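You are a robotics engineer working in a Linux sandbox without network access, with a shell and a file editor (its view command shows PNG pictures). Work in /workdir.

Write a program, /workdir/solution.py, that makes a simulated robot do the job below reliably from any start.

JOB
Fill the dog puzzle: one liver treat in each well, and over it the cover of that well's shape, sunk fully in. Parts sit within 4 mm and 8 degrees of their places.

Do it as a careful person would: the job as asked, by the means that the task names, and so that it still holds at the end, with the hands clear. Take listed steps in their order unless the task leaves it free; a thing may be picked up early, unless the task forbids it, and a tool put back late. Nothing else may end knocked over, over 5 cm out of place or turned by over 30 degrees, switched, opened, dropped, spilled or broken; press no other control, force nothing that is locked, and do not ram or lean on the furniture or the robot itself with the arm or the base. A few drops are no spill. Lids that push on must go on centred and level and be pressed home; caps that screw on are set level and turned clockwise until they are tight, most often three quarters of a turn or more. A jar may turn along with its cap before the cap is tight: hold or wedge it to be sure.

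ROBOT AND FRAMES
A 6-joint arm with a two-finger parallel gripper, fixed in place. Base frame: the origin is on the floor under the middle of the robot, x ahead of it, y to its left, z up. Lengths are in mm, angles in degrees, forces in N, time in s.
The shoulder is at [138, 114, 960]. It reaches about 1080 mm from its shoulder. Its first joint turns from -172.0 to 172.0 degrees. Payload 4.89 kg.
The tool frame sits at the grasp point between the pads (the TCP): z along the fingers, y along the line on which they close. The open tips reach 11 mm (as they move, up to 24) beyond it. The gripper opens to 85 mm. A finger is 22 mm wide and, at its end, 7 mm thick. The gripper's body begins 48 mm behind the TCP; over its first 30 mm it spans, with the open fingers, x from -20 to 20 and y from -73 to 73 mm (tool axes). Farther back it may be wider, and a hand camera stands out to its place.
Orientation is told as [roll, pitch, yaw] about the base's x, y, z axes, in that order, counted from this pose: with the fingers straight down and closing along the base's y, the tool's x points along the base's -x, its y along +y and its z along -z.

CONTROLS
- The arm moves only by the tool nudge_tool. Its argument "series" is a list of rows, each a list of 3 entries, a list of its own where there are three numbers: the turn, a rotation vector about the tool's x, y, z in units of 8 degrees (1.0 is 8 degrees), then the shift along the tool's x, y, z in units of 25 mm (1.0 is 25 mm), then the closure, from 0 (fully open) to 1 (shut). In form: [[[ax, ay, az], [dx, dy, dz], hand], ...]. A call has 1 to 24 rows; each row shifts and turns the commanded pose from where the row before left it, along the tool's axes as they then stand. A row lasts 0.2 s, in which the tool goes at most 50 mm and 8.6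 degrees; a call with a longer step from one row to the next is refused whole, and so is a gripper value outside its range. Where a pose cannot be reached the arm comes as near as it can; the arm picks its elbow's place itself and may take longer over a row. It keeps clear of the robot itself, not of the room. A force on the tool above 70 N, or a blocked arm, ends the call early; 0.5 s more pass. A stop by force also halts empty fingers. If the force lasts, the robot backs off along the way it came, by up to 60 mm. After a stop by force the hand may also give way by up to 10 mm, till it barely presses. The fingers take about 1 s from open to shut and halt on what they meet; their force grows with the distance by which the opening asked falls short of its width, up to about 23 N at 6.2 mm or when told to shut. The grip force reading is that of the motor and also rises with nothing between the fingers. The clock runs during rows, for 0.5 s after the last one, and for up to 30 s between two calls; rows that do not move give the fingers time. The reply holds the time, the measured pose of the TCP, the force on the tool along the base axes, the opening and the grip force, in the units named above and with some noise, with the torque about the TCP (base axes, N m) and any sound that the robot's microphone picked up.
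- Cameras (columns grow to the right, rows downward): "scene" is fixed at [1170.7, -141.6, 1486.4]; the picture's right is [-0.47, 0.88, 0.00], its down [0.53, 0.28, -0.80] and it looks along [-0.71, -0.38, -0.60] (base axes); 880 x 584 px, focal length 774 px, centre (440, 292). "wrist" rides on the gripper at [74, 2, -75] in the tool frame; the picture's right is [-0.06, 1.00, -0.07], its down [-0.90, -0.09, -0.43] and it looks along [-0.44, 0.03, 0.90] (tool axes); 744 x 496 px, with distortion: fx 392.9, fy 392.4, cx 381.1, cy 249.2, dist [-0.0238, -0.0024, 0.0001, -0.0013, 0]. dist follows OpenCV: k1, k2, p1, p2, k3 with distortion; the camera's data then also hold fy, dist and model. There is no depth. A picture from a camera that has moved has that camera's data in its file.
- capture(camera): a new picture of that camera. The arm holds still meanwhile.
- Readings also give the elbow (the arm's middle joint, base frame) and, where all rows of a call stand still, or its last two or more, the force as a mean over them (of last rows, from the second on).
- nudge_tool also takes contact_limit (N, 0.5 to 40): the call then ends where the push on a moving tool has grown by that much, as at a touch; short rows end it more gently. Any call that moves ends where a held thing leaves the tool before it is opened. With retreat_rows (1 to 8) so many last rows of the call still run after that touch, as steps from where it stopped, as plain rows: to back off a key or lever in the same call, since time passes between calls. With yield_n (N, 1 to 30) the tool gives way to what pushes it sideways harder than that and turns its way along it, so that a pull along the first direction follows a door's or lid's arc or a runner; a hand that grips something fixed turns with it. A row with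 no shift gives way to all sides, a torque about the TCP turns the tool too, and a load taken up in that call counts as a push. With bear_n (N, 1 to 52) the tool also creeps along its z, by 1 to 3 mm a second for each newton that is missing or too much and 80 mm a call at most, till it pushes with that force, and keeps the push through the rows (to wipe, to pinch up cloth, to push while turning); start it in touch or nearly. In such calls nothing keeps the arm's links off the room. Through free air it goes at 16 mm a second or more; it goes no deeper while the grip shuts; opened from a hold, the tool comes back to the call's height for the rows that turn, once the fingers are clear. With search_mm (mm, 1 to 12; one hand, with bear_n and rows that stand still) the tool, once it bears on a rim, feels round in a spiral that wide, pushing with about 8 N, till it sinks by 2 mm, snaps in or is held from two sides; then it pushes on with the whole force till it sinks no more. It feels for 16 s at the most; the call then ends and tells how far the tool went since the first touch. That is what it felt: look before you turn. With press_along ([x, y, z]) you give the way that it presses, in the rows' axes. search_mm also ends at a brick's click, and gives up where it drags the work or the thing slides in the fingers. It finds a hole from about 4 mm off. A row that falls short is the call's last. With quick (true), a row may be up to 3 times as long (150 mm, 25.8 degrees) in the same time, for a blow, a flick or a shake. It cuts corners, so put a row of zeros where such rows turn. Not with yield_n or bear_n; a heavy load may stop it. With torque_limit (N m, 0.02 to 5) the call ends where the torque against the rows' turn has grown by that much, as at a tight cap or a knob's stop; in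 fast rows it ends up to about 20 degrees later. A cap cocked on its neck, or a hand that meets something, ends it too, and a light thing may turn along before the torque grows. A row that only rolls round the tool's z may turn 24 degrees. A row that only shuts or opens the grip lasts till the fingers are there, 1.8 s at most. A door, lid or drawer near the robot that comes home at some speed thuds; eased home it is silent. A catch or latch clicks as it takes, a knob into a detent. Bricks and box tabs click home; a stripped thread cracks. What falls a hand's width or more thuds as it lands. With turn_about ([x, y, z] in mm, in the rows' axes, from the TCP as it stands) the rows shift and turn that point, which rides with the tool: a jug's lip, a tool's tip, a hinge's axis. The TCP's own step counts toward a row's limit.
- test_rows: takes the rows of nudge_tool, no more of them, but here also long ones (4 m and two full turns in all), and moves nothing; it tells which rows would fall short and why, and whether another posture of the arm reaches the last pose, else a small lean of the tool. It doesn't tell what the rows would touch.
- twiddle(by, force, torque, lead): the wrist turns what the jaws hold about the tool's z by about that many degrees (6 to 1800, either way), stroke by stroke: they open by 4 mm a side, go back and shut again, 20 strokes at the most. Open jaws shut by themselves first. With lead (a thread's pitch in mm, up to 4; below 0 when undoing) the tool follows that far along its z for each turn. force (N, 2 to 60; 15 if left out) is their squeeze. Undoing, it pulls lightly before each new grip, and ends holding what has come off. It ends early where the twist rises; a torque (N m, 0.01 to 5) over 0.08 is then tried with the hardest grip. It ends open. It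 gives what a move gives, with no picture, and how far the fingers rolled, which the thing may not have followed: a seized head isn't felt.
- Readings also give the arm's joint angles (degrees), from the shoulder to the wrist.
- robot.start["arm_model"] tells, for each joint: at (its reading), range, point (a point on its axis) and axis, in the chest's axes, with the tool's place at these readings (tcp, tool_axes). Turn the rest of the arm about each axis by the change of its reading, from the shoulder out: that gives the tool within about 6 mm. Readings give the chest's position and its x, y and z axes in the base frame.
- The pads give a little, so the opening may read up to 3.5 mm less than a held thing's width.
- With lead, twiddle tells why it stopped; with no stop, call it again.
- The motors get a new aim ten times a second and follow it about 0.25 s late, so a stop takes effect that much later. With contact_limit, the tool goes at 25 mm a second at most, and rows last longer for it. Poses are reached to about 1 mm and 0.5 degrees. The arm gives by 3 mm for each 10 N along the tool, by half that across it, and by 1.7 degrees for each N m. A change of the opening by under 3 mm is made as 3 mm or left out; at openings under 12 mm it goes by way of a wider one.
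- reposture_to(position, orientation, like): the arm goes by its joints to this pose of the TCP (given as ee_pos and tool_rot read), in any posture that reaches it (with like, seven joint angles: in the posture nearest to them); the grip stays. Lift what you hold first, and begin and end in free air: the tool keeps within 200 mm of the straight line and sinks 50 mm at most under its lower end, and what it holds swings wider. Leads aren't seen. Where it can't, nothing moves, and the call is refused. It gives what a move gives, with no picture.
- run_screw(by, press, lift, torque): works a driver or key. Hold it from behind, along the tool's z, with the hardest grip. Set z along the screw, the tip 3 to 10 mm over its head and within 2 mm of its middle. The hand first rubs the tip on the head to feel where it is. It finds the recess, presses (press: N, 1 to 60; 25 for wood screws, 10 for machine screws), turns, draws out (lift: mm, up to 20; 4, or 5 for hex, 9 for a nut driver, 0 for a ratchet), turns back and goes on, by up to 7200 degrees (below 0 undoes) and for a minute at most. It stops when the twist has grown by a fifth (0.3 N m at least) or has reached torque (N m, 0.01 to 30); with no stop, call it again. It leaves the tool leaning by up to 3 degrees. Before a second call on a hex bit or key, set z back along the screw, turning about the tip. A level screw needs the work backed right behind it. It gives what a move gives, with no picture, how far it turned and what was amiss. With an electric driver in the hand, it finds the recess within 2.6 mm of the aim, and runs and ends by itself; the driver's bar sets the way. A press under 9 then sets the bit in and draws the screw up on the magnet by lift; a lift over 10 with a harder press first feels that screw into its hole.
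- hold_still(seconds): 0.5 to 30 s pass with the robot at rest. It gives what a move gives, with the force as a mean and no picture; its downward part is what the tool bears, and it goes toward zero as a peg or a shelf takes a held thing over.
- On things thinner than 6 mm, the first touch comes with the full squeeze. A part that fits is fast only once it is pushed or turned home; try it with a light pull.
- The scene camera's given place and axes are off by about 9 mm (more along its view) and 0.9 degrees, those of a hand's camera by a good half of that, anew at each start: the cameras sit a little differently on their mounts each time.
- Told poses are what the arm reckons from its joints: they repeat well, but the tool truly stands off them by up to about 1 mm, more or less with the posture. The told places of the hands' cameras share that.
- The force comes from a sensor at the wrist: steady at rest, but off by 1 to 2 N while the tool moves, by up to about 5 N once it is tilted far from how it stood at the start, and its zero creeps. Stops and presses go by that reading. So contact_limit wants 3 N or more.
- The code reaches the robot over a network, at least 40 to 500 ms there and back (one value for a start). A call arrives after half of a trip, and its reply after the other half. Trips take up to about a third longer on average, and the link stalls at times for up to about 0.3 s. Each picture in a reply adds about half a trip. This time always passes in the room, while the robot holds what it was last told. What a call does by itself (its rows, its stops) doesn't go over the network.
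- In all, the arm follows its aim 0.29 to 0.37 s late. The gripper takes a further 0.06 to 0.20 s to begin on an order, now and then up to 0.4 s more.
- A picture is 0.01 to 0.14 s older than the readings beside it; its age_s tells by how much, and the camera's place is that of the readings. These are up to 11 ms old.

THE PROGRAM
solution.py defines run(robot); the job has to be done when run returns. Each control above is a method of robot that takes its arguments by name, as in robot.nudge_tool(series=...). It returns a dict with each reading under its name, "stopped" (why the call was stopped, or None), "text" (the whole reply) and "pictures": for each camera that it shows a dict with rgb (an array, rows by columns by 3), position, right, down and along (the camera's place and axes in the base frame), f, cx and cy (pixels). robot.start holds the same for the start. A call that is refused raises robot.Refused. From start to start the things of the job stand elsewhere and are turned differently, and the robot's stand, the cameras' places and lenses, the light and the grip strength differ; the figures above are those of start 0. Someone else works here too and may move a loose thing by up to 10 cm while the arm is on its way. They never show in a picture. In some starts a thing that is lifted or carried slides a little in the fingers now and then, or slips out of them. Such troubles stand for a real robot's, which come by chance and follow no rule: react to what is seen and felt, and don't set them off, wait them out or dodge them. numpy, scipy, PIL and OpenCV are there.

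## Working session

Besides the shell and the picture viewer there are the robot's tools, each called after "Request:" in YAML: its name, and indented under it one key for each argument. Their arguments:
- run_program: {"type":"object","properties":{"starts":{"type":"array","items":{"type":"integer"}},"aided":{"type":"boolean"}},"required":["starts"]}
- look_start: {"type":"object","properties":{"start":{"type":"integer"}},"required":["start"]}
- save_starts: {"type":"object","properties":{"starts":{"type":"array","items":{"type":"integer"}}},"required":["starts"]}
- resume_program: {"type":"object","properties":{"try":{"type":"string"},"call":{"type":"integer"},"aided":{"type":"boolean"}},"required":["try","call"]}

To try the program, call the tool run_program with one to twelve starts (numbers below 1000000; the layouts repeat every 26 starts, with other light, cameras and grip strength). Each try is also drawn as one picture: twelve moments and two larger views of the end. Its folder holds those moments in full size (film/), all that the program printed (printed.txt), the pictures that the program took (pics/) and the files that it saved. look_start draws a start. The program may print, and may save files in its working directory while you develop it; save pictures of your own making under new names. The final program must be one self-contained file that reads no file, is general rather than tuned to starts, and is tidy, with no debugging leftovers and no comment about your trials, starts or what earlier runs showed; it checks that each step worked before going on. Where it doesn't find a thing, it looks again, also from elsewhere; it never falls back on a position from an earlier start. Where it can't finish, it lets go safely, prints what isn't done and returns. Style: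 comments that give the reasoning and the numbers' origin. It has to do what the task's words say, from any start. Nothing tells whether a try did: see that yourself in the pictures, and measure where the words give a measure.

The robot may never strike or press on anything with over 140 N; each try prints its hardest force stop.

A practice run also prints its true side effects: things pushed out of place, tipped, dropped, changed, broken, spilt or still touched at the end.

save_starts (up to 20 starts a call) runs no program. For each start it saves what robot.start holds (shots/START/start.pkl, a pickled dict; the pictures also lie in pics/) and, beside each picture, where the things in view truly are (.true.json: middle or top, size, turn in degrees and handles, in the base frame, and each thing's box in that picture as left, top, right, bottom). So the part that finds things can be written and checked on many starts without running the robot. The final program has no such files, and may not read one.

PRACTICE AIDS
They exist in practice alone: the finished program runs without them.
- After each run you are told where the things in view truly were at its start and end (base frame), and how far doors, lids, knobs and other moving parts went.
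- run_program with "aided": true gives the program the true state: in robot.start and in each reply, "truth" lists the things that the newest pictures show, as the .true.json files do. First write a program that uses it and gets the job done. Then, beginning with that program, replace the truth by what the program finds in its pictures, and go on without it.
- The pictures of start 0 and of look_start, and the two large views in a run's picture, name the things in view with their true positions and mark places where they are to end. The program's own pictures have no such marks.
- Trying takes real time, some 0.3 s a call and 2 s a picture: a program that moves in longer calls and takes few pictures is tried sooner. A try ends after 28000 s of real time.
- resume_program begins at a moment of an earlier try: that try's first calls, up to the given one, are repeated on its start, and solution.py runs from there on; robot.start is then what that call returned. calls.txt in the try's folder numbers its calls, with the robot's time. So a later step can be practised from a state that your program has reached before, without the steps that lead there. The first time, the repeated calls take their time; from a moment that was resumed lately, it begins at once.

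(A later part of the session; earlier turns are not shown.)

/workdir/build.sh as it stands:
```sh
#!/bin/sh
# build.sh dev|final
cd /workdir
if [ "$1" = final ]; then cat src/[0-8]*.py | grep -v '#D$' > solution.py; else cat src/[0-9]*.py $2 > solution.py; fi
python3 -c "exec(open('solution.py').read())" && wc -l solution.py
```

View /workdir/pics/a.png

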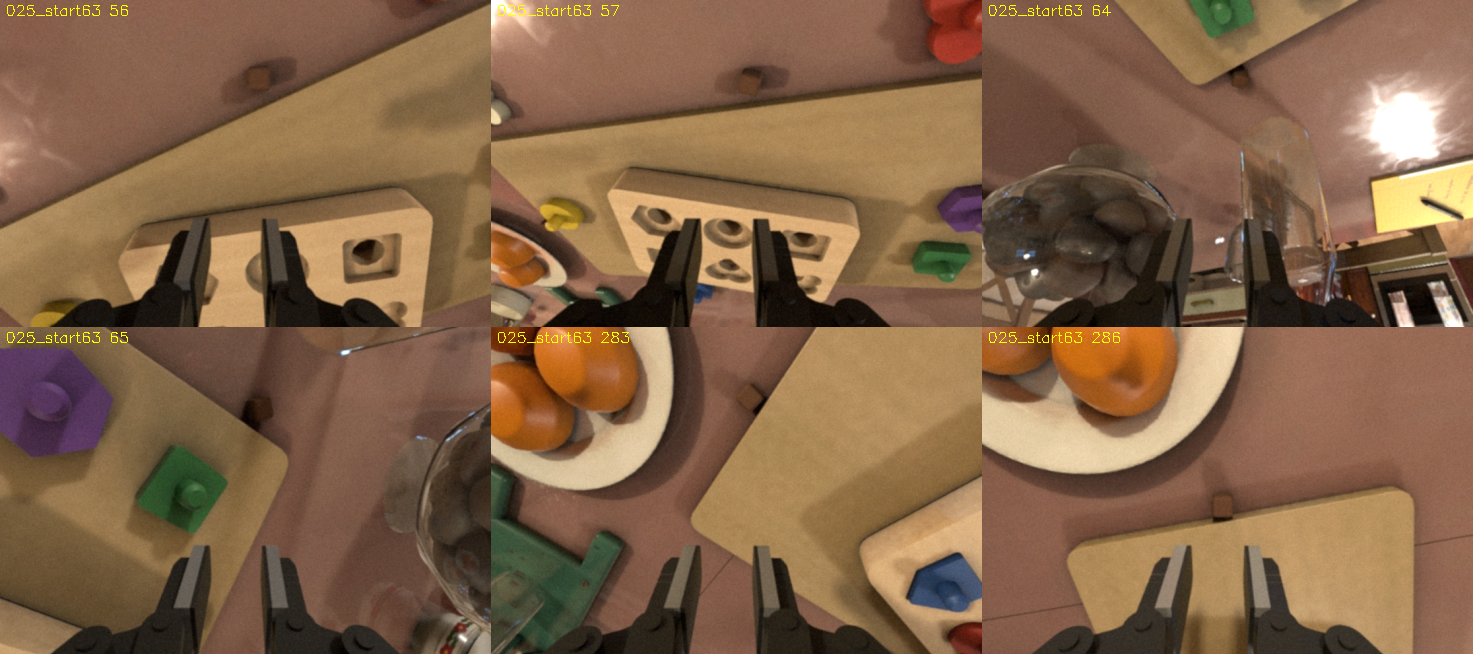

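```bash
cd /workdir && cat src/20_vision.py
```

```text
# ----------------------------------------------------------------------------------------------
# Seeing. Colours and light change too much to be trusted, so things are placed by fitting their
# edges to the pictures; colour only proposes where to try.
# ----------------------------------------------------------------------------------------------
BINS = 12           # edge directions told apart in the coarse search


def tip_reach(opening):
    """How far the fingertips reach beyond the TCP: an arc from 11 mm (open) to 24 mm (shut)."""
    return 24 - 13 * ((opening - 10) / 75) ** 2


def sample(image, uv):
    """The image at pixel positions given as an array of shape (rows, columns, 2)."""
    return cv2.remap(image, uv.astype(np.float32), None, cv2.INTER_LINEAR,
                     borderMode=cv2.BORDER_REPLICATE)


def camera_pose(picture):
    axes = np.column_stack([picture["right"], picture["down"], picture["along"]])
    return pose(picture["position"], Rotation.from_matrix(axes).as_matrix())


class Mount:
    """The hand camera's pose in the tool frame: as told, and as measured on the tray."""

    def __init__(self, tool, picture):
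        self.told = self.true = inverse(tool) @ camera_pose(picture)
        self.upper_edge = np.degrees(np.arctan(picture["cy"] / picture["f"]))

    def ray(self, margin):
        """The line of sight, in the tool frame, so many degrees below the picture's upper edge.
        Up there the fingers and what they hold are out of the way."""
        return self.true[:3, :3] @ turn([self.upper_edge - margin, 0, 0]) @ UP


class View:
    """A picture with its camera. A hand picture also knows where the tool and fingers were."""

    def __init__(self, picture, mount=None, opening=85.0):
        self.mount, self.told = mount, camera_pose(picture)
        self.focal = np.array([picture["f"], picture.get("fy", picture["f"])])
        self.centre = np.array([picture["cx"], picture["cy"]])
        self.distortion = picture.get("dist", np.zeros(5))
        self.size = np.array(picture["rgb"].shape[1::-1])
        self.usable = np.zeros(picture["rgb"].shape[:2], np.uint8)
        self.usable[4:-4, 4:-4] = 1
        if mount:
            self.tool = self.told @ inverse(mount.told)
            self.blank_fingers(opening)
        # Logarithms make contrast independent of the light. The two colour differences count
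        # more than brightness, since shadows hardly show in them.
        r, g, b = cv2.split(np.log(picture["rgb"].astype(np.float32) + 25))
        self.colour = cv2.merge([cv2.GaussianBlur((r + g + b) / 3, (0, 0), 0.9),
                                 cv2.GaussianBlur(1.5 * (r - g), (0, 0), 1.2),
                                 cv2.GaussianBlur((r + g) / 2 - b, (0, 0), 1.2)])
        dx = cv2.Scharr(self.colour, -1, 1, 0, scale=1 / 32)
        dy = cv2.Scharr(self.colour, -1, 0, 1, scale=1 / 32)
        self.tensor = cv2.merge([(dx * dx).sum(2), (dx * dy).sum(2), (dy * dy).sum(2)])
        # Most of a picture is plain, so the median gradient measures the grain.
        self.grain = max(8 * np.median(self.tensor[::4, ::4, ::2].sum(2)), 0.012 ** 2)
        self.spread = {}

    @property
    def camera(self):
        return self.tool @ self.mount.true if self.mount else self.told

    def blank(self, points):
        """Leave out of account what a convex body with these corners hides."""
        hull = cv2.convexHull(self.project(points).astype(np.int32))
        cv2.fillConvexPoly(self.usable, hull, 0)
        cv2.polylines(self.usable, [hull], True, 0, 9)
        self.spread = {}

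    def blank_fingers(self, opening):
        inner, tip = opening / 2 - 1.5, tip_reach(opening) + 1.5
        pad = [(12.5, inner, tip), (12.5, inner + 11, tip), (14, inner + 20, tip - 22),
               (12.5, inner, tip - 42), (16, inner + 30, tip - 42)]
        links = [(21, inner + 4, tip - 40), (21, inner + 36, tip - 40), (21, 75, -48), (21, 0, -48)]
        for side in (1, -1):
            for piece in (pad, links):
                corners = np.array([(s * x, side * y, z) for x, y, z in piece for s in (1, -1)])
                X = apply(inverse(self.mount.true), corners)
                uv = X[:, :2] / X[:, 2:] * self.focal + self.centre
                cv2.fillConvexPoly(self.usable, cv2.convexHull(uv.astype(np.int32)), 0)

    def project(self, points):
        X = apply(inverse(self.camera), points)
        # Far outside the picture the lens polynomial would fold back into it: hence the clip.
        x, y = np.moveaxis(np.clip(X[..., :2] / np.maximum(X[..., 2:], 1e-3), -1.3, 1.3), -1, 0)
        k1, k2, p1, p2, k3 = self.distortion
        r = x * x + y * y
        radial = 1 + r * (k1 + r * (k2 + r * k3))
        return np.stack([x * radial + 2 * p1 * x * y + p2 * (r + 2 * x * x),
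                         y * radial + 2 * p2 * x * y + p1 * (r + 2 * y * y)],
                        axis=-1) * self.focal + self.centre

    def shows(self, uv):
        i = np.clip(np.rint(uv), 0, self.size - 1).astype(int)
        return self.usable[i[..., 1], i[..., 0]] > 0

    def sees(self, points):
        return self.shows(self.project(points))

    def colour_at(self, points):
        """The median colour at those of the points that the picture shows."""
        uv = self.project(points)
        shown = self.shows(uv)
        return np.median(sample(self.colour, uv[None, shown | ~shown.any()])[0], axis=0)

    def range_to(self, point):
        return np.linalg.norm(point - self.camera[:3, 3])

    def outline(self, edges, T, scale):
        """A thing's edges as points in the room, their pixels and their normals in the picture."""
        points, tangents = edges(apply(inverse(T), self.camera[:3, 3]) / scale)
        both = apply(T, np.stack([points, points + 0.1 * tangents]) * scale)
        uv, ahead = self.project(both)
        return both[0], uv, unit((ahead - uv)[:, ::-1] * [-1, 1])

    def nearest_edges(self, uv, normals, reach):
        """Offset (px) along each normal to the likeliest edge there, and its clearness (0 to 1)."""
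        steps = np.arange(-np.ceil(reach) - 1, np.ceil(reach) + 2)
        xx, xy, yy = np.moveaxis(sample(self.tensor, uv[:, None] + steps[:, None] * normals[:, None]),
                                 -1, 0)
        nx, ny = normals[:, :1], normals[:, 1:]
        across = np.maximum(xx * nx * nx + 2 * xy * nx * ny + yy * ny * ny, 0)
        clear = across / (across + self.grain) * (across / (xx + yy + 1e-12)) ** 4
        slope = np.sqrt(across)
        a, b, c = slope[:, :-2], slope[:, 1:-1], slope[:, 2:]
        offset = steps[1:-1] + np.clip(0.5 * (a - c) / (a - 2 * b + c - 1e-9), -0.5, 0.5)
        clear = clear[:, 1:-1] * (b >= a) * (b > c)
        best = np.argmax(clear * b ** 0.3 * np.exp(-(offset / reach) ** 2), axis=1)
        rows = np.arange(len(uv))
        return offset[rows, best], clear[rows, best]

    def edge_maps(self, reach):
        """Per edge direction: how clearly such an edge runs within reach (px) of each pixel."""
        if reach not in self.spread:
            xx, xy, yy = cv2.split(self.tensor)
            energy = xx + yy + 1e-12
            clear = energy / (energy + 3 * self.grain) * self.usable
            disc = cv2.getStructuringElement(cv2.MORPH_ELLIPSE, (2 * reach - 1, 2 * reach - 1))
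            maps = []
            for c, s, _ in ring(2 * BINS)[:BINS].tolist():
                aligned = cv2.pow((xx * c * c + 2 * xy * c * s + yy * s * s) / energy, 8)
                maps.append(cv2.GaussianBlur(cv2.dilate(clear * aligned, disc), (0, 0), reach / 2))
            self.spread[reach] = (255 * np.array(maps)).astype(np.uint8)
        return self.spread[reach]


def edge_equations(view, edges, T, scale, reach):
    """Weighted linear equations that draw a thing's edges onto those of a picture. The unknowns:
    its shift and turn (6), its growth (1), and the camera's shift and turn on its mount (6)."""
    points, uv, normals = view.outline(edges, T, scale)
    offset, clear = view.nearest_edges(uv, normals, reach)
    camera = view.camera
    X = apply(inverse(camera), points)
    depth = np.maximum(X[:, 2:], 1)
    pull = np.column_stack([normals, -(normals * X[:, :2] / depth).sum(1)]) * view.focal[0] / depth
    world, lever = pull @ camera[:3, :3].T, points - T[:3, 3]
    rows = np.column_stack([world, np.radians(np.cross(lever, world)), (lever * world).sum(1),
                            -pull, -np.radians(np.cross(X, pull))])
    weight = np.sqrt(view.shows(uv) * clear) / (1 + (2 * offset / reach) ** 2)
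    return rows * weight[:, None], offset * weight


def agreement(views, edges, T, scale, least=0.4):
    """The share of a thing's edges in view that the pictures show within about 0.6 mm. If less
    than the least share of them is in view, the rest counts as missing."""
    found = shown = total = 0
    for view in views:
        _, uv, normals = view.outline(edges, T, scale)
        width = max(1.0, 0.6 * view.focal[0] / view.range_to(T[:3, 3]))
        offset, clear = view.nearest_edges(uv, normals, 1.5 * width)
        usable = view.shows(uv)
        found += np.sum(usable * clear * np.exp(-0.5 * (offset / width) ** 2))
        shown, total = shown + usable.sum(), total + len(uv)
    return found / max(shown, least * total, 1)


def refine(views, edges, T, scale, slack, prior=None, reaches=(3, 2, 2, 1.3, 1.3, 0.8, 0.8)):
    """Fit a pose to the pictures, seeking edges within a shrinking reach (mm). slack tells how
    far (mm, degrees) it may stray from the prior pose, along and about the axes given with it."""
    prior, axes = prior or (T, np.eye(3))
    stiff = np.kron(np.eye(2), axes.T) / np.array(slack, float)[:, None]
    for reach in reaches:
        away = np.r_[T[:3, 3] - prior[:3, 3], turn_of(T[:3, :3] @ prior[:3, :3].T)]
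        pieces = [(stiff, -stiff @ away)]
        for view in views:
            pixels = max(2.0, reach * view.focal[0] / view.range_to(T[:3, 3]))
            rows, offset = edge_equations(view, edges, T, scale, pixels)
            pieces.append((rows[:, :6], offset))
        step = np.linalg.lstsq(*join(pieces), rcond=None)[0]
        T = pose(T[:3, 3] + step[:3], turn(step[3:]) @ T[:3, :3])
    return T


def slide(views, edges, guesses, scale, radius, keep, axes=np.eye(3)[:2], step=1.5):
    """Coarse search: slide each guessed pose over a grid, and return the best few of them."""
    line = np.arange(-radius, radius + 0.1, step)
    shifts = np.stack(np.meshgrid(line, line), -1).reshape(-1, 2) @ axes
    middle = guesses[0][:3, 3]
    totals = np.zeros((len(guesses), len(shifts)))
    for view in views:
        maps = view.edge_maps(int(np.clip(step * view.focal[0] / view.range_to(middle), 1, 5)))
        for total, T in zip(totals, guesses):
            points, uv, normals = view.outline(edges, T, scale)
            centre = points.mean(0)
            moves = np.rint(view.project(centre + shifts) - view.project(centre)).astype(int)
            uv = np.rint(uv).astype(int)
            u = np.clip(uv[:, :1] + moves[:, 0], 0, view.size[0] - 1)
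            v = np.clip(uv[:, 1:] + moves[:, 1], 0, view.size[1] - 1)
            direction = np.rint(np.arctan2(normals[:, 1:], normals[:, :1]) / np.pi * BINS)
            total += maps[direction.astype(int) % BINS, v, u].mean(0)
    order = np.argsort(-totals.max(1))[:keep]
    return [shifted(guesses[i], shifts[totals[i].argmax()]) for i in order]


def level_grid(middle, half, cell):
    """Points of a level square, as an array like a picture."""
    line = np.arange(-half, half + cell, cell)
    x, y = np.meshgrid(line, line)
    return np.dstack([x, y, 0 * x]) + middle


def peaks(score, count, apart):
    """Indices of the highest local maxima."""
    top = (score == cv2.dilate(score, np.ones((2 * apart + 1,) * 2, np.uint8))) & (score > 0)
    return sorted(zip(*np.nonzero(top)), key=lambda i: -score[i])[:count]


def spot_tray(view, middle, half, count):
    """Rough (match, pose, scale) guesses of the tray: the picture is laid flat on the level of
    its top, and searched for a light slab with six darker wells."""
    cell = 3.0
    grid = level_grid(middle, half, cell)
    uv = view.project(grid)

    def detail(image):
        return cv2.GaussianBlur(image, (0, 0), 0.8) - cv2.GaussianBlur(image, (0, 0), 6)

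    # The tanh keeps black pits, bright covers and glare from outweighing the faint well walls.
    flat = np.tanh(detail(sample(view.colour, uv)[..., 0]) / 0.1) * view.shows(uv)
    patch = level_grid(np.zeros(3), 150, cell)
    best, which, trials = np.zeros(flat.shape, np.float32), np.zeros(flat.shape, int), []
    for scale in (0.93, 1.0, 1.07):
        model = sum(-1.0 * (RIM[name].distance(patch / scale - [x, y, 0]) < 0)
                    - (PIT.distance(patch / scale - [x, y, 0]) < 0) * 0.5
                    for name, (x, y) in WELLS.items())
        model = np.tanh(detail(model) / 0.3) * (TRAY.distance(patch / scale) < 0)
        model = (model / abs(model).sum()).astype(np.float32)
        for yaw in range(0, 360, 5):
            spin = cv2.getRotationMatrix2D(((len(patch) - 1) / 2,) * 2, -yaw, 1)
            score = cv2.filter2D(flat, -1, cv2.warpAffine(model, spin, model.shape),
                                 borderType=cv2.BORDER_CONSTANT)
            which[score > best] = len(trials)
            best = np.maximum(best, score)
            trials.append((yaw, scale))
    return [(best[i], pose(grid[i]) @ yawed(trials[which[i]][0]), trials[which[i]][1])
            for i in peaks(best, count, 30)]


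def align_mount(views, T, scale):
    """First guess at the camera's shift on its mount: that shift turns with the hand, and so makes
    the tray seem to lie somewhere else in each view. Returns the tray's pose."""
    mount, pieces = views[0].mount, [(0.1 * np.eye(6), np.zeros(6))]
    for view in views:
        seems = slide([view], tray_edges, [T], scale, radius=36, keep=1, step=2.0)[0]
        sight = unit(T[:3, 3] - view.camera[:3, 3])
        across = np.eye(3) - np.outer(sight, sight)
        pieces.append((np.hstack([across, -across @ view.camera[:3, :3]]),
                       across @ (seems[:3, 3] - T[:3, 3])))
    step = np.linalg.lstsq(*join(pieces), rcond=None)[0]
    mount.true = mount.true @ pose(step[3:])
    return shifted(T, step[:3])


def calibrate(views, T, scale, reaches):
    """Fit the tray's pose and scale together with the hand camera's place on its mount. Views
    with the hand turned and leaned in different ways tell the two apart."""
    mount = views[0].mount
    # The tray is level; the mount is told to some 5 mm and half a degree.
    stiff = np.diag(1 / np.array([1e3, 1e3, 30, 0.02, 0.02, 1e3, 0.1, 3, 3, 3, 0.3, 0.3, 0.3]))
    for reach in reaches:
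        off = inverse(mount.told) @ mount.true
        away = np.r_[0, 0, 0, np.degrees(np.cross(UP, T[:3, 2])), 0, off[:3, 3], turn_of(off[:3, :3])]
        pieces = [edge_equations(view, tray_edges, T, scale, reach) for view in views]
        step = np.linalg.lstsq(*join(pieces + [(stiff, -stiff @ away)]), rcond=None)[0]
        T = pose(T[:3, 3] + step[:3], turn(step[3:6]) @ T[:3, :3])
        scale *= 1 + step[6]
        mount.true = mount.true @ pose(step[7:10], turn(step[10:]))
    return T, scale
```

```bash
cd /workdir && ls shots | sort -n | tr '\n' ' '; ls runs | tr '\n' ' ' | cut -c1-2500; cat > dev/t_tables.py <<'E'
import cv2,glob,numpy as np,sys
ims=[]
for s in map(int,sys.argv[1:]):
    im=cv2.imread(f'/workdir/shots/{s}/pics/000_scene.png')[120:480,170:710]; im=cv2.resize(im,(270,180),interpolation=cv2.INTER_AREA); cv2.putText(im,f'{s} L{s%26}',(4,14),0,.5,(0,255,255),2); ims.append(im)
n=6; ims+=[ims[0]*0]*(-len(ims)%n); cv2.imwrite('/workdir/pics/a.png',np.vstack([np.hstack(ims[i:i+n]) for i in range(0,len(ims),n)]))
E
grep -h " tray <" runs/0{19,20,24,25}_*/log.txt | sed 's/.*\[\(.*\)\].*/\1/' | awk '{print $2,$4}' | tr '\n' ';'
```

```text
0 1 2 3 4 5 6 7 8 9 10 11 12 26 27 28 29 30 31 32 33 34 35 36 37 38 52 53 56 57 61 79 83 002_start1 003_start0 005_start1 005_start10 005_start11 005_start12 005_start2 005_start3 005_start4 005_start5 005_start6 005_start7 005_start8 005_start9 006_start0 007_start0 008_start0 008_start1 009_start0 009_start1 010_start1 010_start3 010_start5 010_start6 011_start3 011_start6 012_start5 013_start5 014_start6 015_start2 015_start4 016_start7 016_start8 017_start8 017_start9 018_start8 018_start9 019_start26 019_start27 019_start31 019_start36 019_start37 019_start38 020_start28 020_start30 020_start33 020_start34 020_start35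 020_start36 021_start33 022_start33 023_start30 023_start38 024_start55 024_start56 024_start57 024_start58 024_start61 024_start62 025_start53 025_start63 
0.86 0.91;0.89 0.88;0.86 0.85;0.82 0.81;0.91 0.91;0.86 0.83;0.91 0.89;0.85 0.84;0.88 0.88;0.91 0.88;0.89 0.90;0.83 0.82;0.86 0.88;0.89 0.88;0.76 0.74;0.86 0.83;0.86 0.83;0.90 0.88;0.84 0.84;0.73 0.75;
```

Request:
save_starts:
  starts: [104,105,106,107,108,109,110,111,112,113,114,115,116,89,141,167,193,130,131,132]

```text
shots/104: start.pkl, pics/000_scene.true.json, pics/000_wrist.true.json
shots/105: start.pkl, pics/000_scene.true.json, pics/000_wrist.true.json
shots/106: start.pkl, pics/000_scene.true.json, pics/000_wrist.true.json
shots/107: start.pkl, pics/000_scene.true.json, pics/000_wrist.true.json
shots/108: start.pkl, pics/000_scene.true.json, pics/000_wrist.true.json
shots/109: start.pkl, pics/000_scene.true.json, pics/000_wrist.true.json
shots/110: start.pkl, pics/000_scene.true.json, pics/000_wrist.true.json
shots/111: start.pkl, pics/000_scene.true.json, pics/000_wrist.true.json
shots/112: start.pkl, pics/000_scene.true.json, pics/000_wrist.true.json
shots/113: start.pkl, pics/000_scene.true.json, pics/000_wrist.true.json
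shots/114: start.pkl, pics/000_scene.true.json, pics/000_wrist.true.json
shots/115: start.pkl, pics/000_scene.true.json, pics/000_wrist.true.json
shots/116: start.pkl, pics/000_scene.true.json, pics/000_wrist.true.json
shots/89: start.pkl, pics/000_scene.true.json, pics/000_wrist.true.json
shots/141: start.pkl, pics/000_scene.true.json, pics/000_wrist.true.json
shots/167: start.pkl, pics/000_scene.true.json, pics/000_wrist.true.json
shots/193: start.pkl, pics/000_scene.true.json, pics/000_wrist.true.json
shots/130: start.pkl, pics/000_scene.true.json, pics/000_wrist.true.json
shots/131: start.pkl, pics/000_scene.true.json, pics/000_wrist.true.json
shots/132: start.pkl, pics/000_scene.true.json, pics/000_wrist.true.json
```

```bash
cd /workdir && python3 dev/t_tables.py 11 37 89 115 141 167 193 0 104 130 1 105 131 106 107 108 109 110 111 112 113 114 116 132
```

```text
(no output)
```

View /workdir/pics/a.png

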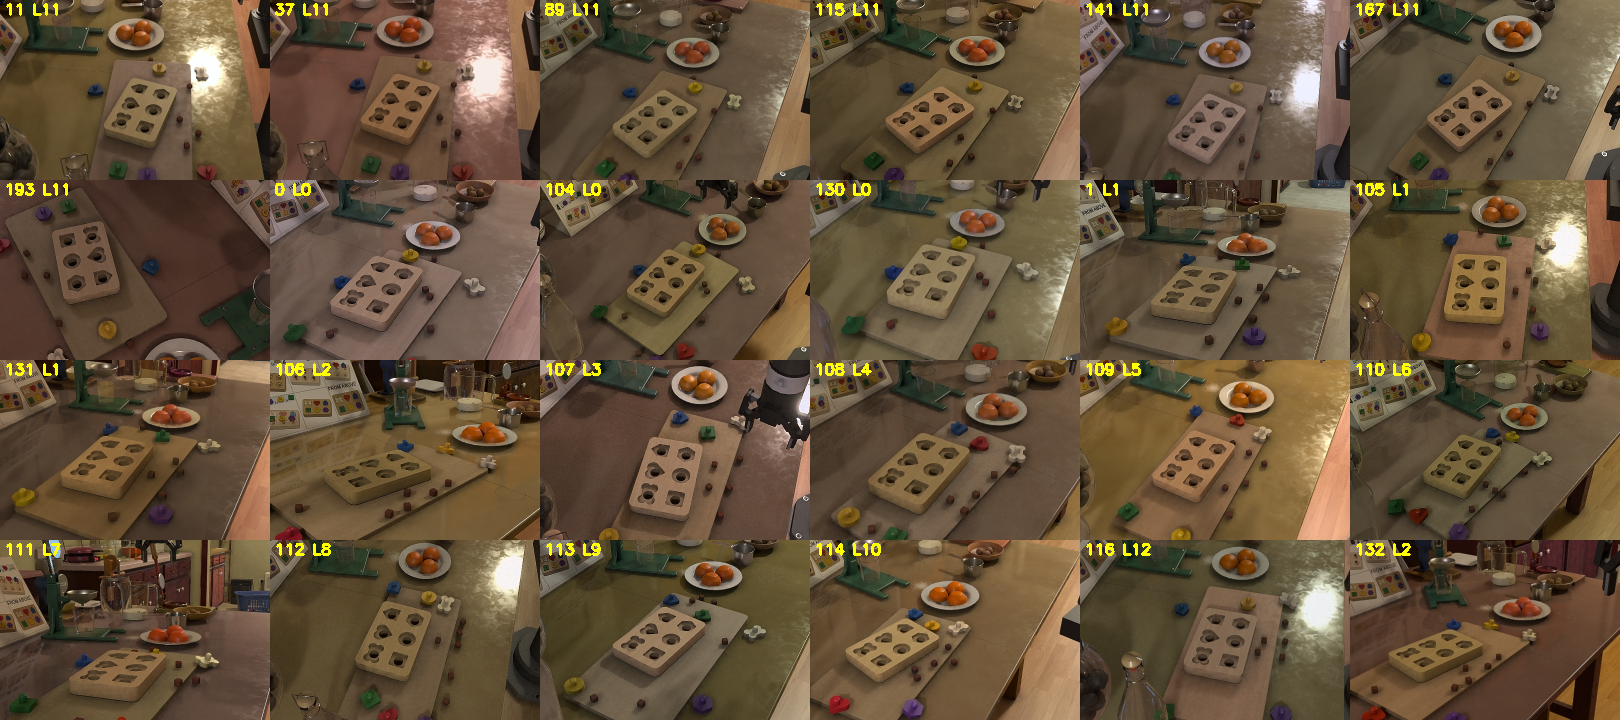

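```bash
cd /workdir && ./build.sh dev && cat src/90_debug.py dev/t_leads.py dev/s.sh && nproc
```

```text
1820 solution.py


# ---- development only
import pickle as _pickle, time as _time, traceback as _tb
_S = {"n": 0, "truth": [], "keep": [], "clock": 0, "calls": 0, "f": None}
def _fmt(a):
    if isinstance(a, np.ndarray) and a.shape == (4, 4):
        return "<%.1f %.1f %.1f y%.1f t%.1f>" % (*a[:3, 3], np.degrees(np.arctan2(a[1, 0], a[0, 0])), min(angle(a[:3, 2], UP), 180 - angle(a[:3, 2], UP)))
    if isinstance(a, (list, tuple, np.ndarray)): return "[" + " ".join(map(_fmt, a)) + "]"
    if isinstance(a, (float, np.floating)): return "%.2f" % a
    return str(a)
def note(*a):
    print("%4.0f c%d p%d" % (_S["clock"], _S["calls"], _S["n"]), *map(_fmt, a), file=_S["f"], flush=True)
def keep(tag, **kw): _S["keep"].append(dict(tag=tag, n=_S["n"], **kw))
def truth(kind, T, scale):
    mid = apply(T, np.array([0, {"heart": -1.9, "house": 3.45}.get(kind, 0), 8 if kind == TREAT else 15]) * scale)
    c = [t for t in _S["truth"] if t["name"] in ("liver " + kind, kind + " cover")]
    if not c: return ""
    t = min(c, key=lambda t: np.linalg.norm(t["centre"] - mid)); p = PERIOD[kind]
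    return "TRUE " + _fmt(np.round(t["centre"] - mid, 1)) + " dy%.0f t%s" % (0 if kind == "round" else (t["yaw"] - np.degrees(np.arctan2(T[1, 0], T[0, 0])) + p / 2) % p - p / 2, t["tilt"])
class _Proxy:
    def __init__(self, robot): self.r = robot; self.start = robot.start; self.Refused = robot.Refused; self.last = robot.start
    def nudge_tool(self, **kw):
        r = self.last = self.r.nudge_tool(**kw); _S["clock"] = r["clock"]; _S["calls"] += 1
        if r["stopped"] and "as much as was asked" not in r["stopped"]: note("STOP", r["stopped"], r["ee_pos"], r["opening"])
        return r
    def capture(self, **kw):
        r = self.r.capture(**kw); _S["n"] += 1; _S["calls"] += 1; _S["truth"] = r.get("truth", [])
        p = dict(r["pictures"][kw["camera"]]); p["rgb"] = cv2.imencode(".png", p["rgb"])[1]
        keep("pic", pic=p, truth=_S["truth"], opening=self.last["opening"]); return {"pictures": r["pictures"]}
_run = run
def run(robot):
    _S["f"] = open("log.txt", "w"); t0 = _time.time()
    try: _run(_Proxy(robot))
    except Exception: note("CRASH", _tb.format_exc()); print(_tb.format_exc()[-400:])
    note("END", _time.time() - t0, _time.process_time()); _pickle.dump(_S["keep"], open("keep.pkl", "wb"))
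exec(open('/workdir/dev/lib.py').read())
K,b,get=loadrun(sys.argv[1]); kind=sys.argv[2]
P={k['n']:k for k in K if k['tag']=='pic'}
for k in K:
    if k['tag']=='survey' and k['n'] in map(int,sys.argv[3:]):
        b.tray=k['tray']; b.board=k['board']; b.covered=k['covered']
        ns=range(k['n']-k['count']+1,k['n']+1); V=[get(n)[1] for n in ns]
        tr=[t for n in ns for t in P[n]['truth'] if t['name']==kind+' cover'][0]
        L=sorted([(s,n,p) for n,v in zip(ns,V) for s,kk,p in blobs(v,b) if kk==kind],key=lambda l:-l[0])
        print(k['n'],[(round(float(s),2),n,int(np.linalg.norm((p-tr['centre'])[:2]))) for s,n,p in L])
        sheet([cv2.resize(draw(*get(n),[]),(496,330)) for n in ns][:6],3)
#!/bin/sh
# short digest of runs
for r in "$@"; do echo "== $r"; grep -hE "^ *[0-9]+ c[0-9]+ p[0-9]+ (FALL|pressed|SETBACK|odd|END|CRASH|refind|grip ([6-9][0-9]|1[0-9][0-9])\.)" /workdir/runs/$r/log.txt | sed 's/^ *[0-9]* //; s/SETBACK/!/; s/\(\.[0-9]\)0 /\1 /g' | cut -c1-90; echo drops $(grep -hE " (drop|result) " /workdir/runs/$r/log.txt | awk '$4=="drop"{printf "%s:",$7} $4=="result"{printf "%s,%s ",$(NF-1),$NF}'); echo sinks $(grep -h " sink " /workdir/runs/$r/log.txt | awk '{printf "%s ",$7}'); done
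2
```

Request:
run_program:
  starts: [193,107,132,105]
  aided: true

```text
start 193: the program ran to its end; ended at 524 s after 256 calls; force stops 0; side effects: none; picture: runs/027_start193/film.png
truly, at the start (base frame, mm): dog puzzle middle [447.0, -610.0, 790.0], turned 163.0 degrees; liver treat middle [561.0, -485.0, 782.0], turned -170.0 degrees; liver treat middle [721.0, -689.0, 770.0], turned 132.0 degrees; liver treat middle [185.0, -594.0, 770.0], turned -103.0 degrees; liver treat middle [467.0, -502.0, 782.0], turned -134.0 degrees; liver treat middle [324.0, -468.0, 782.0], turned -41.0 degrees; liver treat middle [506.0, -450.0, 770.0], turned 63.0 degrees; bone cover middle [241.0, -425.0, 776.0], turned 7.0 degrees; heart cover middle [639.0, -432.0, 776.0], turned 101.0 degrees; house cover middle [347.0, -764.0, 776.0], turned -153.0 degrees; square cover middle [649.0, -659.0, 788.0], turned -100.0 degrees; round cover middle [244.0, -564.0, 788.0], turned 22.0 degrees; hexagon cover middle [663.0, -585.0, 788.0], turned 66.0 degrees; treat board middle [452.0, -595.0, 768.0], turned 178.0 degrees
truly, at the end (base frame, mm): dog puzzle middle [447.0, -610.0, 790.0], turned 163.0 degrees; bone cover middle [504.0, -664.0, 812.0], turned -17.0 degrees; heart cover middle [438.0, -641.0, 812.0], turned 162.0 degrees; house cover middle [369.0, -625.0, 812.0], turned 163.0 degrees; square cover middle [525.0, -597.0, 812.0], turned -107.0 degrees; round cover middle [456.0, -577.0, 812.0], turned 40.0 degrees; hexagon cover middle [389.0, -556.0, 812.0], turned 42.0 degrees; treat board middle [452.0, -595.0, 768.0], turned 178.0 degrees
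Done: each well holds a treat and is closed by its cover.

start 107: the program ran to its end; ended at 439 s after 240 calls; force stops 0; side effects: none; picture: runs/027_start107/film.png
truly, at the start (base frame, mm): dog puzzle middle [594.0, -575.0, 788.0], turned -160.0 degrees; liver treat middle [796.0, -468.0, 779.0], turned 153.0 degrees; liver treat middle [525.0, -416.0, 767.0], turned 71.0 degrees; liver treat middle [484.0, -485.0, 779.0], turned -164.0 degrees; liver treat middle [560.0, -463.0, 779.0], turned -111.0 degrees; liver treat middle [613.0, -397.0, 767.0], turned 129.0 degrees; liver treat middle [418.0, -434.0, 767.0], turned -6.0 degrees; bone cover middle [288.0, -494.0, 782.0], turned -99.0 degrees; heart cover middle [715.0, -331.0, 774.0], turned -88.0 degrees; house cover middle [381.0, -669.0, 786.0], turned -112.0 degrees; square cover middle [384.0, -561.0, 786.0], turned -55.0 degrees; round cover middle [824.0, -605.0, 786.0], turned 122.0 degrees; hexagon cover middle [758.0, -425.0, 786.0], turned -79.0 degrees; treat board middle [575.0, -542.0, 765.0], turned -168.0 degrees
truly, at the end (base frame, mm): dog puzzle middle [594.0, -575.0, 788.0], turned -160.0 degrees; bone cover middle [677.0, -585.0, 812.0], turned 20.0 degrees; heart cover middle [606.0, -609.0, 812.0], turned -160.0 degrees; house cover middle [538.0, -638.0, 812.0], turned -160.0 degrees; square cover middle [653.0, -515.0, 812.0], turned -71.0 degrees; round cover middle [582.0, -540.0, 812.0], turned 110.0 degrees; hexagon cover middle [512.0, -565.0, 812.0], turned -101.0 degrees; treat board middle [575.0, -542.0, 765.0], turned -168.0 degrees
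truly, parts that move: wire bail turns from 0 (shut) to 115 (open) degrees: 0 at the start, 0 to 0 on the way, 0 at the end
Done: each well holds a treat and is closed by its cover.

start 132: the program ran to its end; ended at 481 s after 249 calls; force stops 0; side effects: none; picture: runs/027_start132/film.png
truly, at the start (base frame, mm): dog puzzle middle [564.0, -559.0, 782.0], turned -179.0 degrees; liver treat middle [632.0, -402.0, 774.0], turned 27.0 degrees; liver treat middle [775.0, -528.0, 774.0], turned -24.0 degrees; liver treat middle [445.0, -437.0, 774.0], turned -48.0 degrees; liver treat middle [502.0, -421.0, 774.0], turned 4.0 degrees; liver treat middle [551.0, -454.0, 774.0], turned 44.0 degrees; liver treat middle [586.0, -403.0, 774.0], turned -23.0 degrees; bone cover middle [269.0, -475.0, 774.0], turned 43.0 degrees; heart cover middle [817.0, -455.0, 768.0], turned -47.0 degrees; house cover middle [398.0, -691.0, 780.0], turned -151.0 degrees; square cover middle [841.0, -590.0, 768.0], turned -102.0 degrees; round cover middle [300.0, -612.0, 774.0], turned -39.0 degrees; hexagon cover middle [703.0, -316.0, 768.0], turned -26.0 degrees
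truly, at the end (base frame, mm): dog puzzle middle [564.0, -559.0, 782.0], turned -179.0 degrees; bone cover middle [635.0, -592.0, 804.0], turned 2.0 degrees; heart cover middle [564.0, -592.0, 804.0], turned -178.0 degrees; house cover middle [495.0, -598.0, 804.0], turned -179.0 degrees; square cover middle [633.0, -522.0, 804.0], turned -88.0 degrees; round cover middle [563.0, -523.0, 804.0], turned -15.0 degrees; hexagon cover middle [492.0, -525.0, 804.0], turned -59.0 degrees
truly, parts that move: wire bail turns from 0 (shut) to 115 (open) degrees: 0 at the start, 0 to 0 on the way, 0 at the end
Done: each well holds a treat and is closed by its cover.

start 105: the program ran to its end; ended at 562 s after 293 calls; force stops 0; side effects: none; picture: runs/027_start105/film.png
truly, at the start (base frame, mm): dog puzzle middle [665.0, -589.0, 789.0], turned -171.0 degrees; liver treat middle [836.0, -469.0, 781.0], turned 139.0 degrees; liver treat middle [578.0, -430.0, 769.0], turned -175.0 degrees; liver treat middle [647.0, -480.0, 781.0], turned -179.0 degrees; liver treat middle [403.0, -643.0, 781.0], turned 124.0 degrees; liver treat middle [554.0, -456.0, 781.0], turned 16.0 degrees; liver treat middle [697.0, -422.0, 769.0], turned -9.0 degrees; bone cover middle [401.0, -418.0, 776.0], turned -44.0 degrees; heart cover middle [922.0, -429.0, 776.0], turned 110.0 degrees; house cover middle [462.0, -738.0, 782.0], turned -179.0 degrees; square cover middle [432.0, -556.0, 788.0], turned 116.0 degrees; round cover middle [878.0, -682.0, 788.0], turned -88.0 degrees; hexagon cover middle [763.0, -393.0, 776.0], turned -56.0 degrees; orange half middle [263.0, -570.0, 787.0], turned -32.0 degrees; orange half middle [295.0, -629.0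, 787.0], turned -32.0 degrees; fruit plate middle [262.0, -609.0, 771.0], turned -32.0 degrees
truly, at the end (base frame, mm): dog puzzle middle [665.0, -590.0, 789.0], turned -171.0 degrees; bone cover middle [744.0, -615.0, 813.0], turned 9.0 degrees; heart cover middle [670.0, -625.0, 813.0], turned -172.0 degrees; house cover middle [597.0, -642.0, 813.0], turned -171.0 degrees; square cover middle [734.0, -542.0, 813.0], turned 99.0 degrees; round cover middle [659.0, -554.0, 813.0], turned -88.0 degrees; hexagon cover middle [585.0, -565.0, 813.0], turned -51.0 degrees; orange half middle [263.0, -570.0, 787.0], turned -32.0 degrees; orange half middle [295.0, -629.0, 787.0], turned -32.0 degrees; fruit plate middle [262.0, -609.0, 771.0], turned -32.0 degrees; orange half middle [228.0, -627.0, 787.0], turned -32.0 degrees; treat board middle [647.0, -573.0, 767.0], turned -176.0 degrees
truly, parts that move: wire bail turns from 0 (shut) to 115 (open) degrees: 0 at the start, 0 to 0 on the way, 0 at the end
Setback: the hexagon cover is not sunk in.
Done: each well holds a treat and is closed by its cover.
```

```bash
cd /workdir && dev/s.sh 027_start193 027_start107 027_start132 027_start105; grep -h " survey \| tray <" runs/027_*/log.txt | sed 's/\[\(...\) \(0\...\) \[\([^]]*\)\] dy[-0-9]* t[0-9.]*\]/\1 \2/g' | cut -c1-250; grep -h " check " runs/027_start105/log.txt; cat src/10_shapes.py
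```

```text
== 027_start193
c256 p89 END 546.91 62.55
drops 9.6:dy-2,t0 11.4:dy-1,t0 8.7:dy-3,t0 11.0:dy3,t0 10.5:dy2,t0 12.8:dy1,t0
sinks 0.4 0.4 -0.9 -0.0 -0.9 0.4
== 027_start107
c240 p82 END 494.33 58.70
drops 9.3:dy2,t0 10.3:dy-8,t0 10.4:dy-4,t0 8.2:dy-4,t0 12.2:dy0,t0 8.6:dy0,t0
sinks -0.9 0.4 0.4 0.8 0.2 0.8
== 027_start132
c249 p85 END 511.42 56.95
drops 8.5:dy2,t0 9.8:dy0,t0 7.8:dy7,t0 9.0:dy2,t0 10.6:dy-2,t0 9.9:dy-2,t0
sinks 0.0 0.5 -0.1 -0.5 -0.6 0.0
== 027_start105
c203 p70 pressed {} <-0.2 -1.0 3.0 y179.8 t0.3> [-2.0 5.3 5.20]
c210 p73 ! the hexagon cover is not sunk in 25.00
c293 p104 END 585.71 53.76
drops 10.1:dy1,t0 10.8:dy0,t0 9.1:dy2,t0 9.4:dy2,t0 11.8:dy-4,t90 9.3:dy9,t90
sinks 0.3 0.1 -0.5 5.3 -0.2 -0.9 -0.6
  28 c13 p7 tray <664.5 -590.2 805.5 y-171.2 t0.0> 1.00 [0.76 0.81 0.82 0.82 0.82 0.82] <-2.8 0.3 7.5 y0.2 t0.5>
  49 c26 p13 survey False [<645.4 -573.5 772.3 y-176.7 t0.0> [254.00 132.00]] squ 0.70 hea 0.69 rou 0.65 bon 0.61 hex 0.60 hou 0.58 tre 0.72 tre 0.69 tre 0.68 tre 0.66 tre 0.66 tre 0.62 tre 0.33 tre 0.31
 414 c223 p79 survey False [<647.3 -573.4 772.6 y-176.2 t0.1> [254.00 132.00]] squ 0.71 rou 0.70 hex 0.54 tre 0.44 tre 0.41 tre 0.32
  28 c14 p7 tray <594.0 -575.0 805.4 y-160.4 t0.0> 1.00 [0.82 0.85 0.87 0.85 0.82 0.83] <0.3 -6.8 -6.9 y-0.7 t0.4>
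  54 c28 p13 survey False [<574.9 -541.9 771.9 y-168.4 t0.0> [254.00 122.00]] bon 0.78 squ 0.63 rou 0.62 hou 0.61 hea 0.59 hex 0.58 tre 0.79 tre 0.74 tre 0.72 tre 0.69 tre 0.67 tre 0.64 tre 0.34
  30 c14 p7 tray <563.4 -559.2 796.8 y-178.5 t0.0> 0.94 [0.85 0.91 0.91 0.91 0.91 0.90] <-5.0 -0.6 -6.4 y0.4 t0.5>
  54 c28 p13 survey False [<554.9 -534.6 764.8 y-169.9 t0.0> [242.00 130.00]] rou 0.65 hex 0.63 hea 0.59 bon 0.59 hou 0.53 squ 0.51 squ 0.35 tre 0.79 tre 0.79 tre 0.78 tre 0.71 tre 0.71 tre 0.70 tre 0.39
  32 c14 p7 tray <447.7 -609.8 804.2 y163.3 t0.0> 0.93 [0.87 0.91 0.91 0.90 0.91 0.91] <2.2 4.4 0.2 y-0.2 t0.3>
  54 c27 p13 survey False [<452.7 -596.2 773.5 y178.7 t0.0> [254.00 128.00]] bon 0.74 hou 0.55 hex 0.54 hea 0.53 squ 0.48 rou 0.43 squ 0.31 rou 0.26 squ 0.24 rou 0.23 squ 0.21 rou 0.16 tre 0.71 tre 0.61 tre 0.59 tre 0.56 tre 0.48 tre 0.45 tre 0.45 tr
 286 c156 p54 check house 1 0.71 <0.1 -0.7 6.2 y-0.2 t1.7> TRUE [0.10 0.30 0.50] dy-1 t0
 295 c160 p56 check house 2 0.51 <0.6 0.5 0.4 y-0.4 t0.3> TRUE [0.20 0.60 0.40] dy-1 t0
 326 c175 p61 check heart 1 0.61 <0.1 0.5 1.0 y-0.5 t0.3> TRUE [-0.10 0.50 0.60] dy-1 t0
 355 c190 p66 check bone 1 0.60 <0.5 0.5 0.3 y-0.0 t0.6> TRUE [-0.50 0.00 0.30] dy0 t0
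 385 c206 p71 check hexagon 1 0.72 <-0.1 2.1 3.7 y-0.5 t9.3> TRUE [-0.00 0.70 3.50] dy-1 t9
 393 c210 p73 check hexagon 2 0.64 <-0.1 2.2 4.2 y-0.6 t9.8> TRUE [0.00 1.00 3.50] dy-1 t9
 448 c239 p84 check hexagon 1 0.54 <1.5 1.5 2.7 y0.0 t1.8> TRUE [-0.30 0.20 0.60] dy0 t0
 455 c243 p86 check hexagon 2 0.57 <0.4 0.6 0.5 y0.3 t0.7> TRUE [-0.10 0.10 0.50] dy0 t0
 494 c260 p91 check round 1 0.71 <-0.8 -0.5 5.3 y-1.3 t3.2> TRUE [0.10 -0.50 0.30] dy0 t0
 501 c264 p93 check round 2 0.62 <0.7 0.4 0.2 y7.3 t0.4> TRUE [0.20 -0.30 0.30] dy0 t0
 529 c279 p98 check square 1 0.60 <-4.6 -1.2 6.3 y-0.3 t1.7> TRUE [1.20 0.20 0.40] dy0 t0
 536 c283 p100 check square 2 0.59 <-0.5 0.7 0.1 y0.5 t0.3> TRUE [1.30 0.30 0.60] dy0 t0
 545 c287 p102 check bone 2 0.60 <0.2 0.8 -0.0 y-0.1 t1.2> TRUE [0.10 0.50 0.30] dy0 t0
 545 c287 p102 check heart 2 0.48 <0.0 0.2 0.4 y-0.1 t0.3> TRUE [0.30 0.00 0.20] dy-1 t0
 545 c287 p102 check hexagon 2 0.56 <0.4 -0.4 1.2 y-0.2 t4.1> TRUE [0.10 0.40 0.10] dy0 t0
 545 c287 p102 check house 2 0.61 <-0.1 0.2 5.4 y-0.0 t1.7> TRUE [0.40 -0.30 -0.00] dy0 t0
 554 c291 p104 check house 2 0.54 <0.4 0.4 0.3 y-0.0 t0.5> TRUE [0.50 -0.40 0.30] dy0 t0
 554 c291 p104 check round 2 0.62 <0.3 0.5 -0.2 y1.8 t0.4> TRUE [0.30 -0.00 0.60] dy0 t0
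 554 c291 p104 check square 2 0.49 <-0.7 0.5 -0.1 y0.5 t0.6> TRUE [1.40 0.60 0.70] dy0 t0

# ----------------------------------------------------------------------------------------------
# The toy. Its measures were taken from close-up pictures and hold for a tray of 240 x 160 mm;
# the whole set comes a few percent larger or smaller, which the program measures as its scale.
# Outlines are signed distances (negative inside), about the middle of a well's pit.
# ----------------------------------------------------------------------------------------------
TRAY_HALF = np.array([120.0, 80.0])
TRAY_HEIGHT = 33.0
RECESS = 7.8        # depth of the shaped step on which a cover rests
PIT_FLOOR = 28.0    # depth, from the tray's top, of the pit that takes the treat
PLAY = 1.15         # between a cover and the wall of its well
PLATE = 12.0        # thickness of a cover without its knob
KNOB_TOP = 30.0
KNOB_RADIUS = 7.65
KNOB_CHAMFER = 2.65
CUBE = 15.5         # edge of a treat, as its outline shows in a picture
CUBE_ROUNDING = 2.25
GRIP = 16.0         # width of a treat, and of a knob, between the pads
BOARD = 12.0        # the board under the tray (not part of the set, so never scaled)

TREAT = "treat"
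# The covers in the leaflet's order, with the middle of each well in the tray's frame.
WELLS = {"house": (75, 37), "heart": (0, 37), "bone": (-75, 37),
         "hexagon": (75, -37), "round": (0, -37), "square": (-75, -37)}
# The turn after which a shape looks the same (for the disc: the step in which turns are tried).
PERIOD = {"house": 360, "heart": 360, "bone": 180, "hexagon": 60, "round": 15, "square": 90,
          TREAT: 90}


def polygon(x, y, corners):
    corners = np.array(corners, float)
    distance, inside = np.inf, True
    for a, b in zip(corners, np.roll(corners, -1, 0)):
        e, u, v = b - a, x - a[0], y - a[1]
        t = np.clip((u * e[0] + v * e[1]) / (e @ e), 0, 1)
        distance = np.minimum(distance, np.hypot(u - t * e[0], v - t * e[1]))
        inside = inside & (e[0] * v > e[1] * u)
    return np.where(inside, -distance, distance)


def ring(count):
    """Unit vectors evenly round the z axis."""
    a = np.arange(count) * 2 * np.pi / count
    return np.column_stack([np.cos(a), np.sin(a), 0 * a])


def rounded_box(x, y, half_x, half_y, radius):
    u, v = abs(x) - half_x + radius, abs(y) - half_y + radius
    return np.hypot(np.maximum(u, 0), np.maximum(v, 0)) + np.minimum(np.maximum(u, v), 0) - radius


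def heart(x, y):
    """Each half is the hull of a lobe and the rounded tip."""
    lobe, lobe_radius, tip, tip_radius = np.array([11.9, 7.9]), 16.6, np.array([0, -23.5]), 4.8
    length, e = np.linalg.norm(tip - lobe), unit(tip - lobe)
    slope = (lobe_radius - tip_radius) / length
    x, y = abs(x) - lobe[0], y - lobe[1]
    u, v = x * e[0] + y * e[1], abs(x * e[1] - y * e[0])
    t = np.clip(u - v * slope / np.sqrt(1 - slope ** 2), 0, length)
    return np.hypot(u - t, v) - lobe_radius + slope * t


class Outline:
    """A flat shape: a table of its signed distance, and points along its rim."""

    def __init__(self, distance, half=48.0, cell=0.25, spacing=2.0):
        self.half, self.cell = half, cell
        axis = np.arange(-half, half + cell, cell)
        self.table = distance(*np.meshgrid(axis, axis))
        contours = cv2.findContours((self.table < 0).astype(np.uint8), cv2.RETR_EXTERNAL,
                                    cv2.CHAIN_APPROX_NONE)[0]
        x, y = axis[contours[0][::round(spacing / cell), 0]].T
        self.normals = unit(np.column_stack([distance(x + 0.01, y) - distance(x - 0.01, y),
                                             distance(x, y + 0.01) - distance(x, y - 0.01), 0 * x]))
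        self.points = np.column_stack([x, y, 0 * x]) - self.normals * distance(x, y)[:, None]
        self.tangents = np.cross(UP, self.normals)

    def distance(self, points):
        near = np.clip(points[..., :2], -self.half, self.half)
        i = np.rint((near + self.half) / self.cell).astype(int)
        return self.table[i[..., 1], i[..., 0]] + abs(points[..., :2] - near).max(-1)


RIM = {
    "house": Outline(lambda x, y: polygon(x, y, [(-18.5, -18.5), (18.5, -18.5), (18.5, 7.9),
                                                 (0, 25.4), (-18.5, 7.9)]) - 3.7),
    "heart": Outline(heart),
    "bone": Outline(lambda x, y: np.minimum(np.hypot(abs(x) - 19, abs(y) - 10.5) - 12.5,
                                            rounded_box(x, y, 19, 16.7, 0))),
    "hexagon": Outline(lambda x, y: polygon(x, y, 23.3 * ring(6)[:, :2]) - 4.4),
    "round": Outline(lambda x, y: np.hypot(x, y) - 25.6),
    "square": Outline(lambda x, y: rounded_box(x, y, 22.7, 22.7, 5.6)),
}
PIT = Outline(lambda x, y: polygon(x, y, 13.6 * ring(12)[:, :2]))
TRAY = Outline(lambda x, y: rounded_box(x, y, *TRAY_HALF, 16), half=160, cell=1.0, spacing=5.0)


def toward(points, eye, height):
    """Where the lines of sight from the points to the eye pass the given height."""
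    return points + (eye - points) * ((height - points[:, 2:]) / (eye[2] - points[:, 2:] + 1e-9))


def join(pieces):
    return tuple(np.concatenate(column) for column in zip(*pieces))


# The three functions below give the edges that an eye sees of a thing, as points and tangents.
# The eye and the edges are in the thing's frame. That of the tray lies in its top face; those
# of a cover and a treat lie in the middle of their undersides.
def tray_edges(eye, covered=()):
    pieces = [(TRAY.points, TRAY.tangents)]
    for name, (x, y) in WELLS.items():
        if name not in covered:
            rim, middle = RIM[name], np.array([x, y, 0])
            pit = PIT.points - RECESS * UP
            seen = rim.distance(toward(pit, eye - middle, 0)) < -1
            pieces += [(rim.points + middle, rim.tangents), (pit[seen] + middle, PIT.tangents[seen])]
    return join(pieces)


def cover_edges(eye, name):
    rim, around = RIM[name], ring(24)
    foot = rim.points - PLAY * rim.normals
    near, far = (PLATE, 0) if eye[2] > PLATE / 2 else (0, PLATE)
    wall = rim.distance(toward(foot + far * UP, eye, near)) > 1 - PLAY
    points, tangents = join([(foot + near * UP, rim.tangents),
                             (foot[wall] + far * UP, rim.tangents[wall])])
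    # The knob: the far half of its shoulder, the near half of its root, its flanks, its flat top.
    shoulder = KNOB_TOP - KNOB_CHAMFER
    back = around[around @ eye < KNOB_RADIUS + 0.15 * eye[2]]
    front = around[around @ eye > KNOB_RADIUS + 0.15 * eye[2]]
    flank = KNOB_RADIUS * unit(np.cross(UP, eye))
    slant = np.hypot(eye[0], eye[1]) / np.linalg.norm(eye)
    heights = np.linspace(PLATE + 2, shoulder - 2, int(9 * slant))[:, None] * UP
    upright = np.broadcast_to(UP, heights.shape)
    knob, along = join([(KNOB_RADIUS * back + shoulder * UP, np.cross(UP, back)),
                        (KNOB_RADIUS * front + PLATE * UP, np.cross(UP, front)),
                        (heights + flank, upright), (heights - flank, upright)])
    if near == 0:
        seen = rim.distance(toward(knob, eye, 0)) > 0
        return join([(points, tangents), (knob[seen], along[seen])])
    seen = np.all([np.hypot(*toward(points, eye, h)[:, :2].T) > KNOB_RADIUS + 1
                   for h in (PLATE + 4, PLATE + 10, shoulder)], axis=0)
    top = (KNOB_RADIUS - KNOB_CHAMFER) * around[::2] + KNOB_TOP * UP
    return join([(points[seen], tangents[seen]), (knob, along), (top, np.cross(UP, around[::2]))])


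def treat_edges(eye):
    """The silhouette of a rounded cube: each edge between a seen face and an unseen one."""
    core, middle = CUBE / 2 - CUBE_ROUNDING, CUBE / 2 * UP
    eye, pieces = eye - middle, []
    for k in range(3):
        along, u, v = np.roll(np.eye(3), k, axis=0)
        for a, b in ((u, v), (u, -v), (-u, v), (-u, -v)):
            da, db = eye @ a - CUBE / 2, eye @ b - CUBE / 2
            if da * db < 0:
                slant = np.hypot(da, db) / np.linalg.norm(eye)
                count = round(8 * slant)
                steps = ((np.arange(count) + 0.5) / max(count, 1) * 2 - 1)[:, None] * core
                line = middle + core * (a + b) + CUBE_ROUNDING * unit(a * abs(db) + b * abs(da))
                pieces.append((line + steps * along, np.tile(along, (count, 1))))
    return join(pieces)


def edges_of(kind):
    return treat_edges if kind == TREAT else lambda eye: cover_edges(eye, kind)
```

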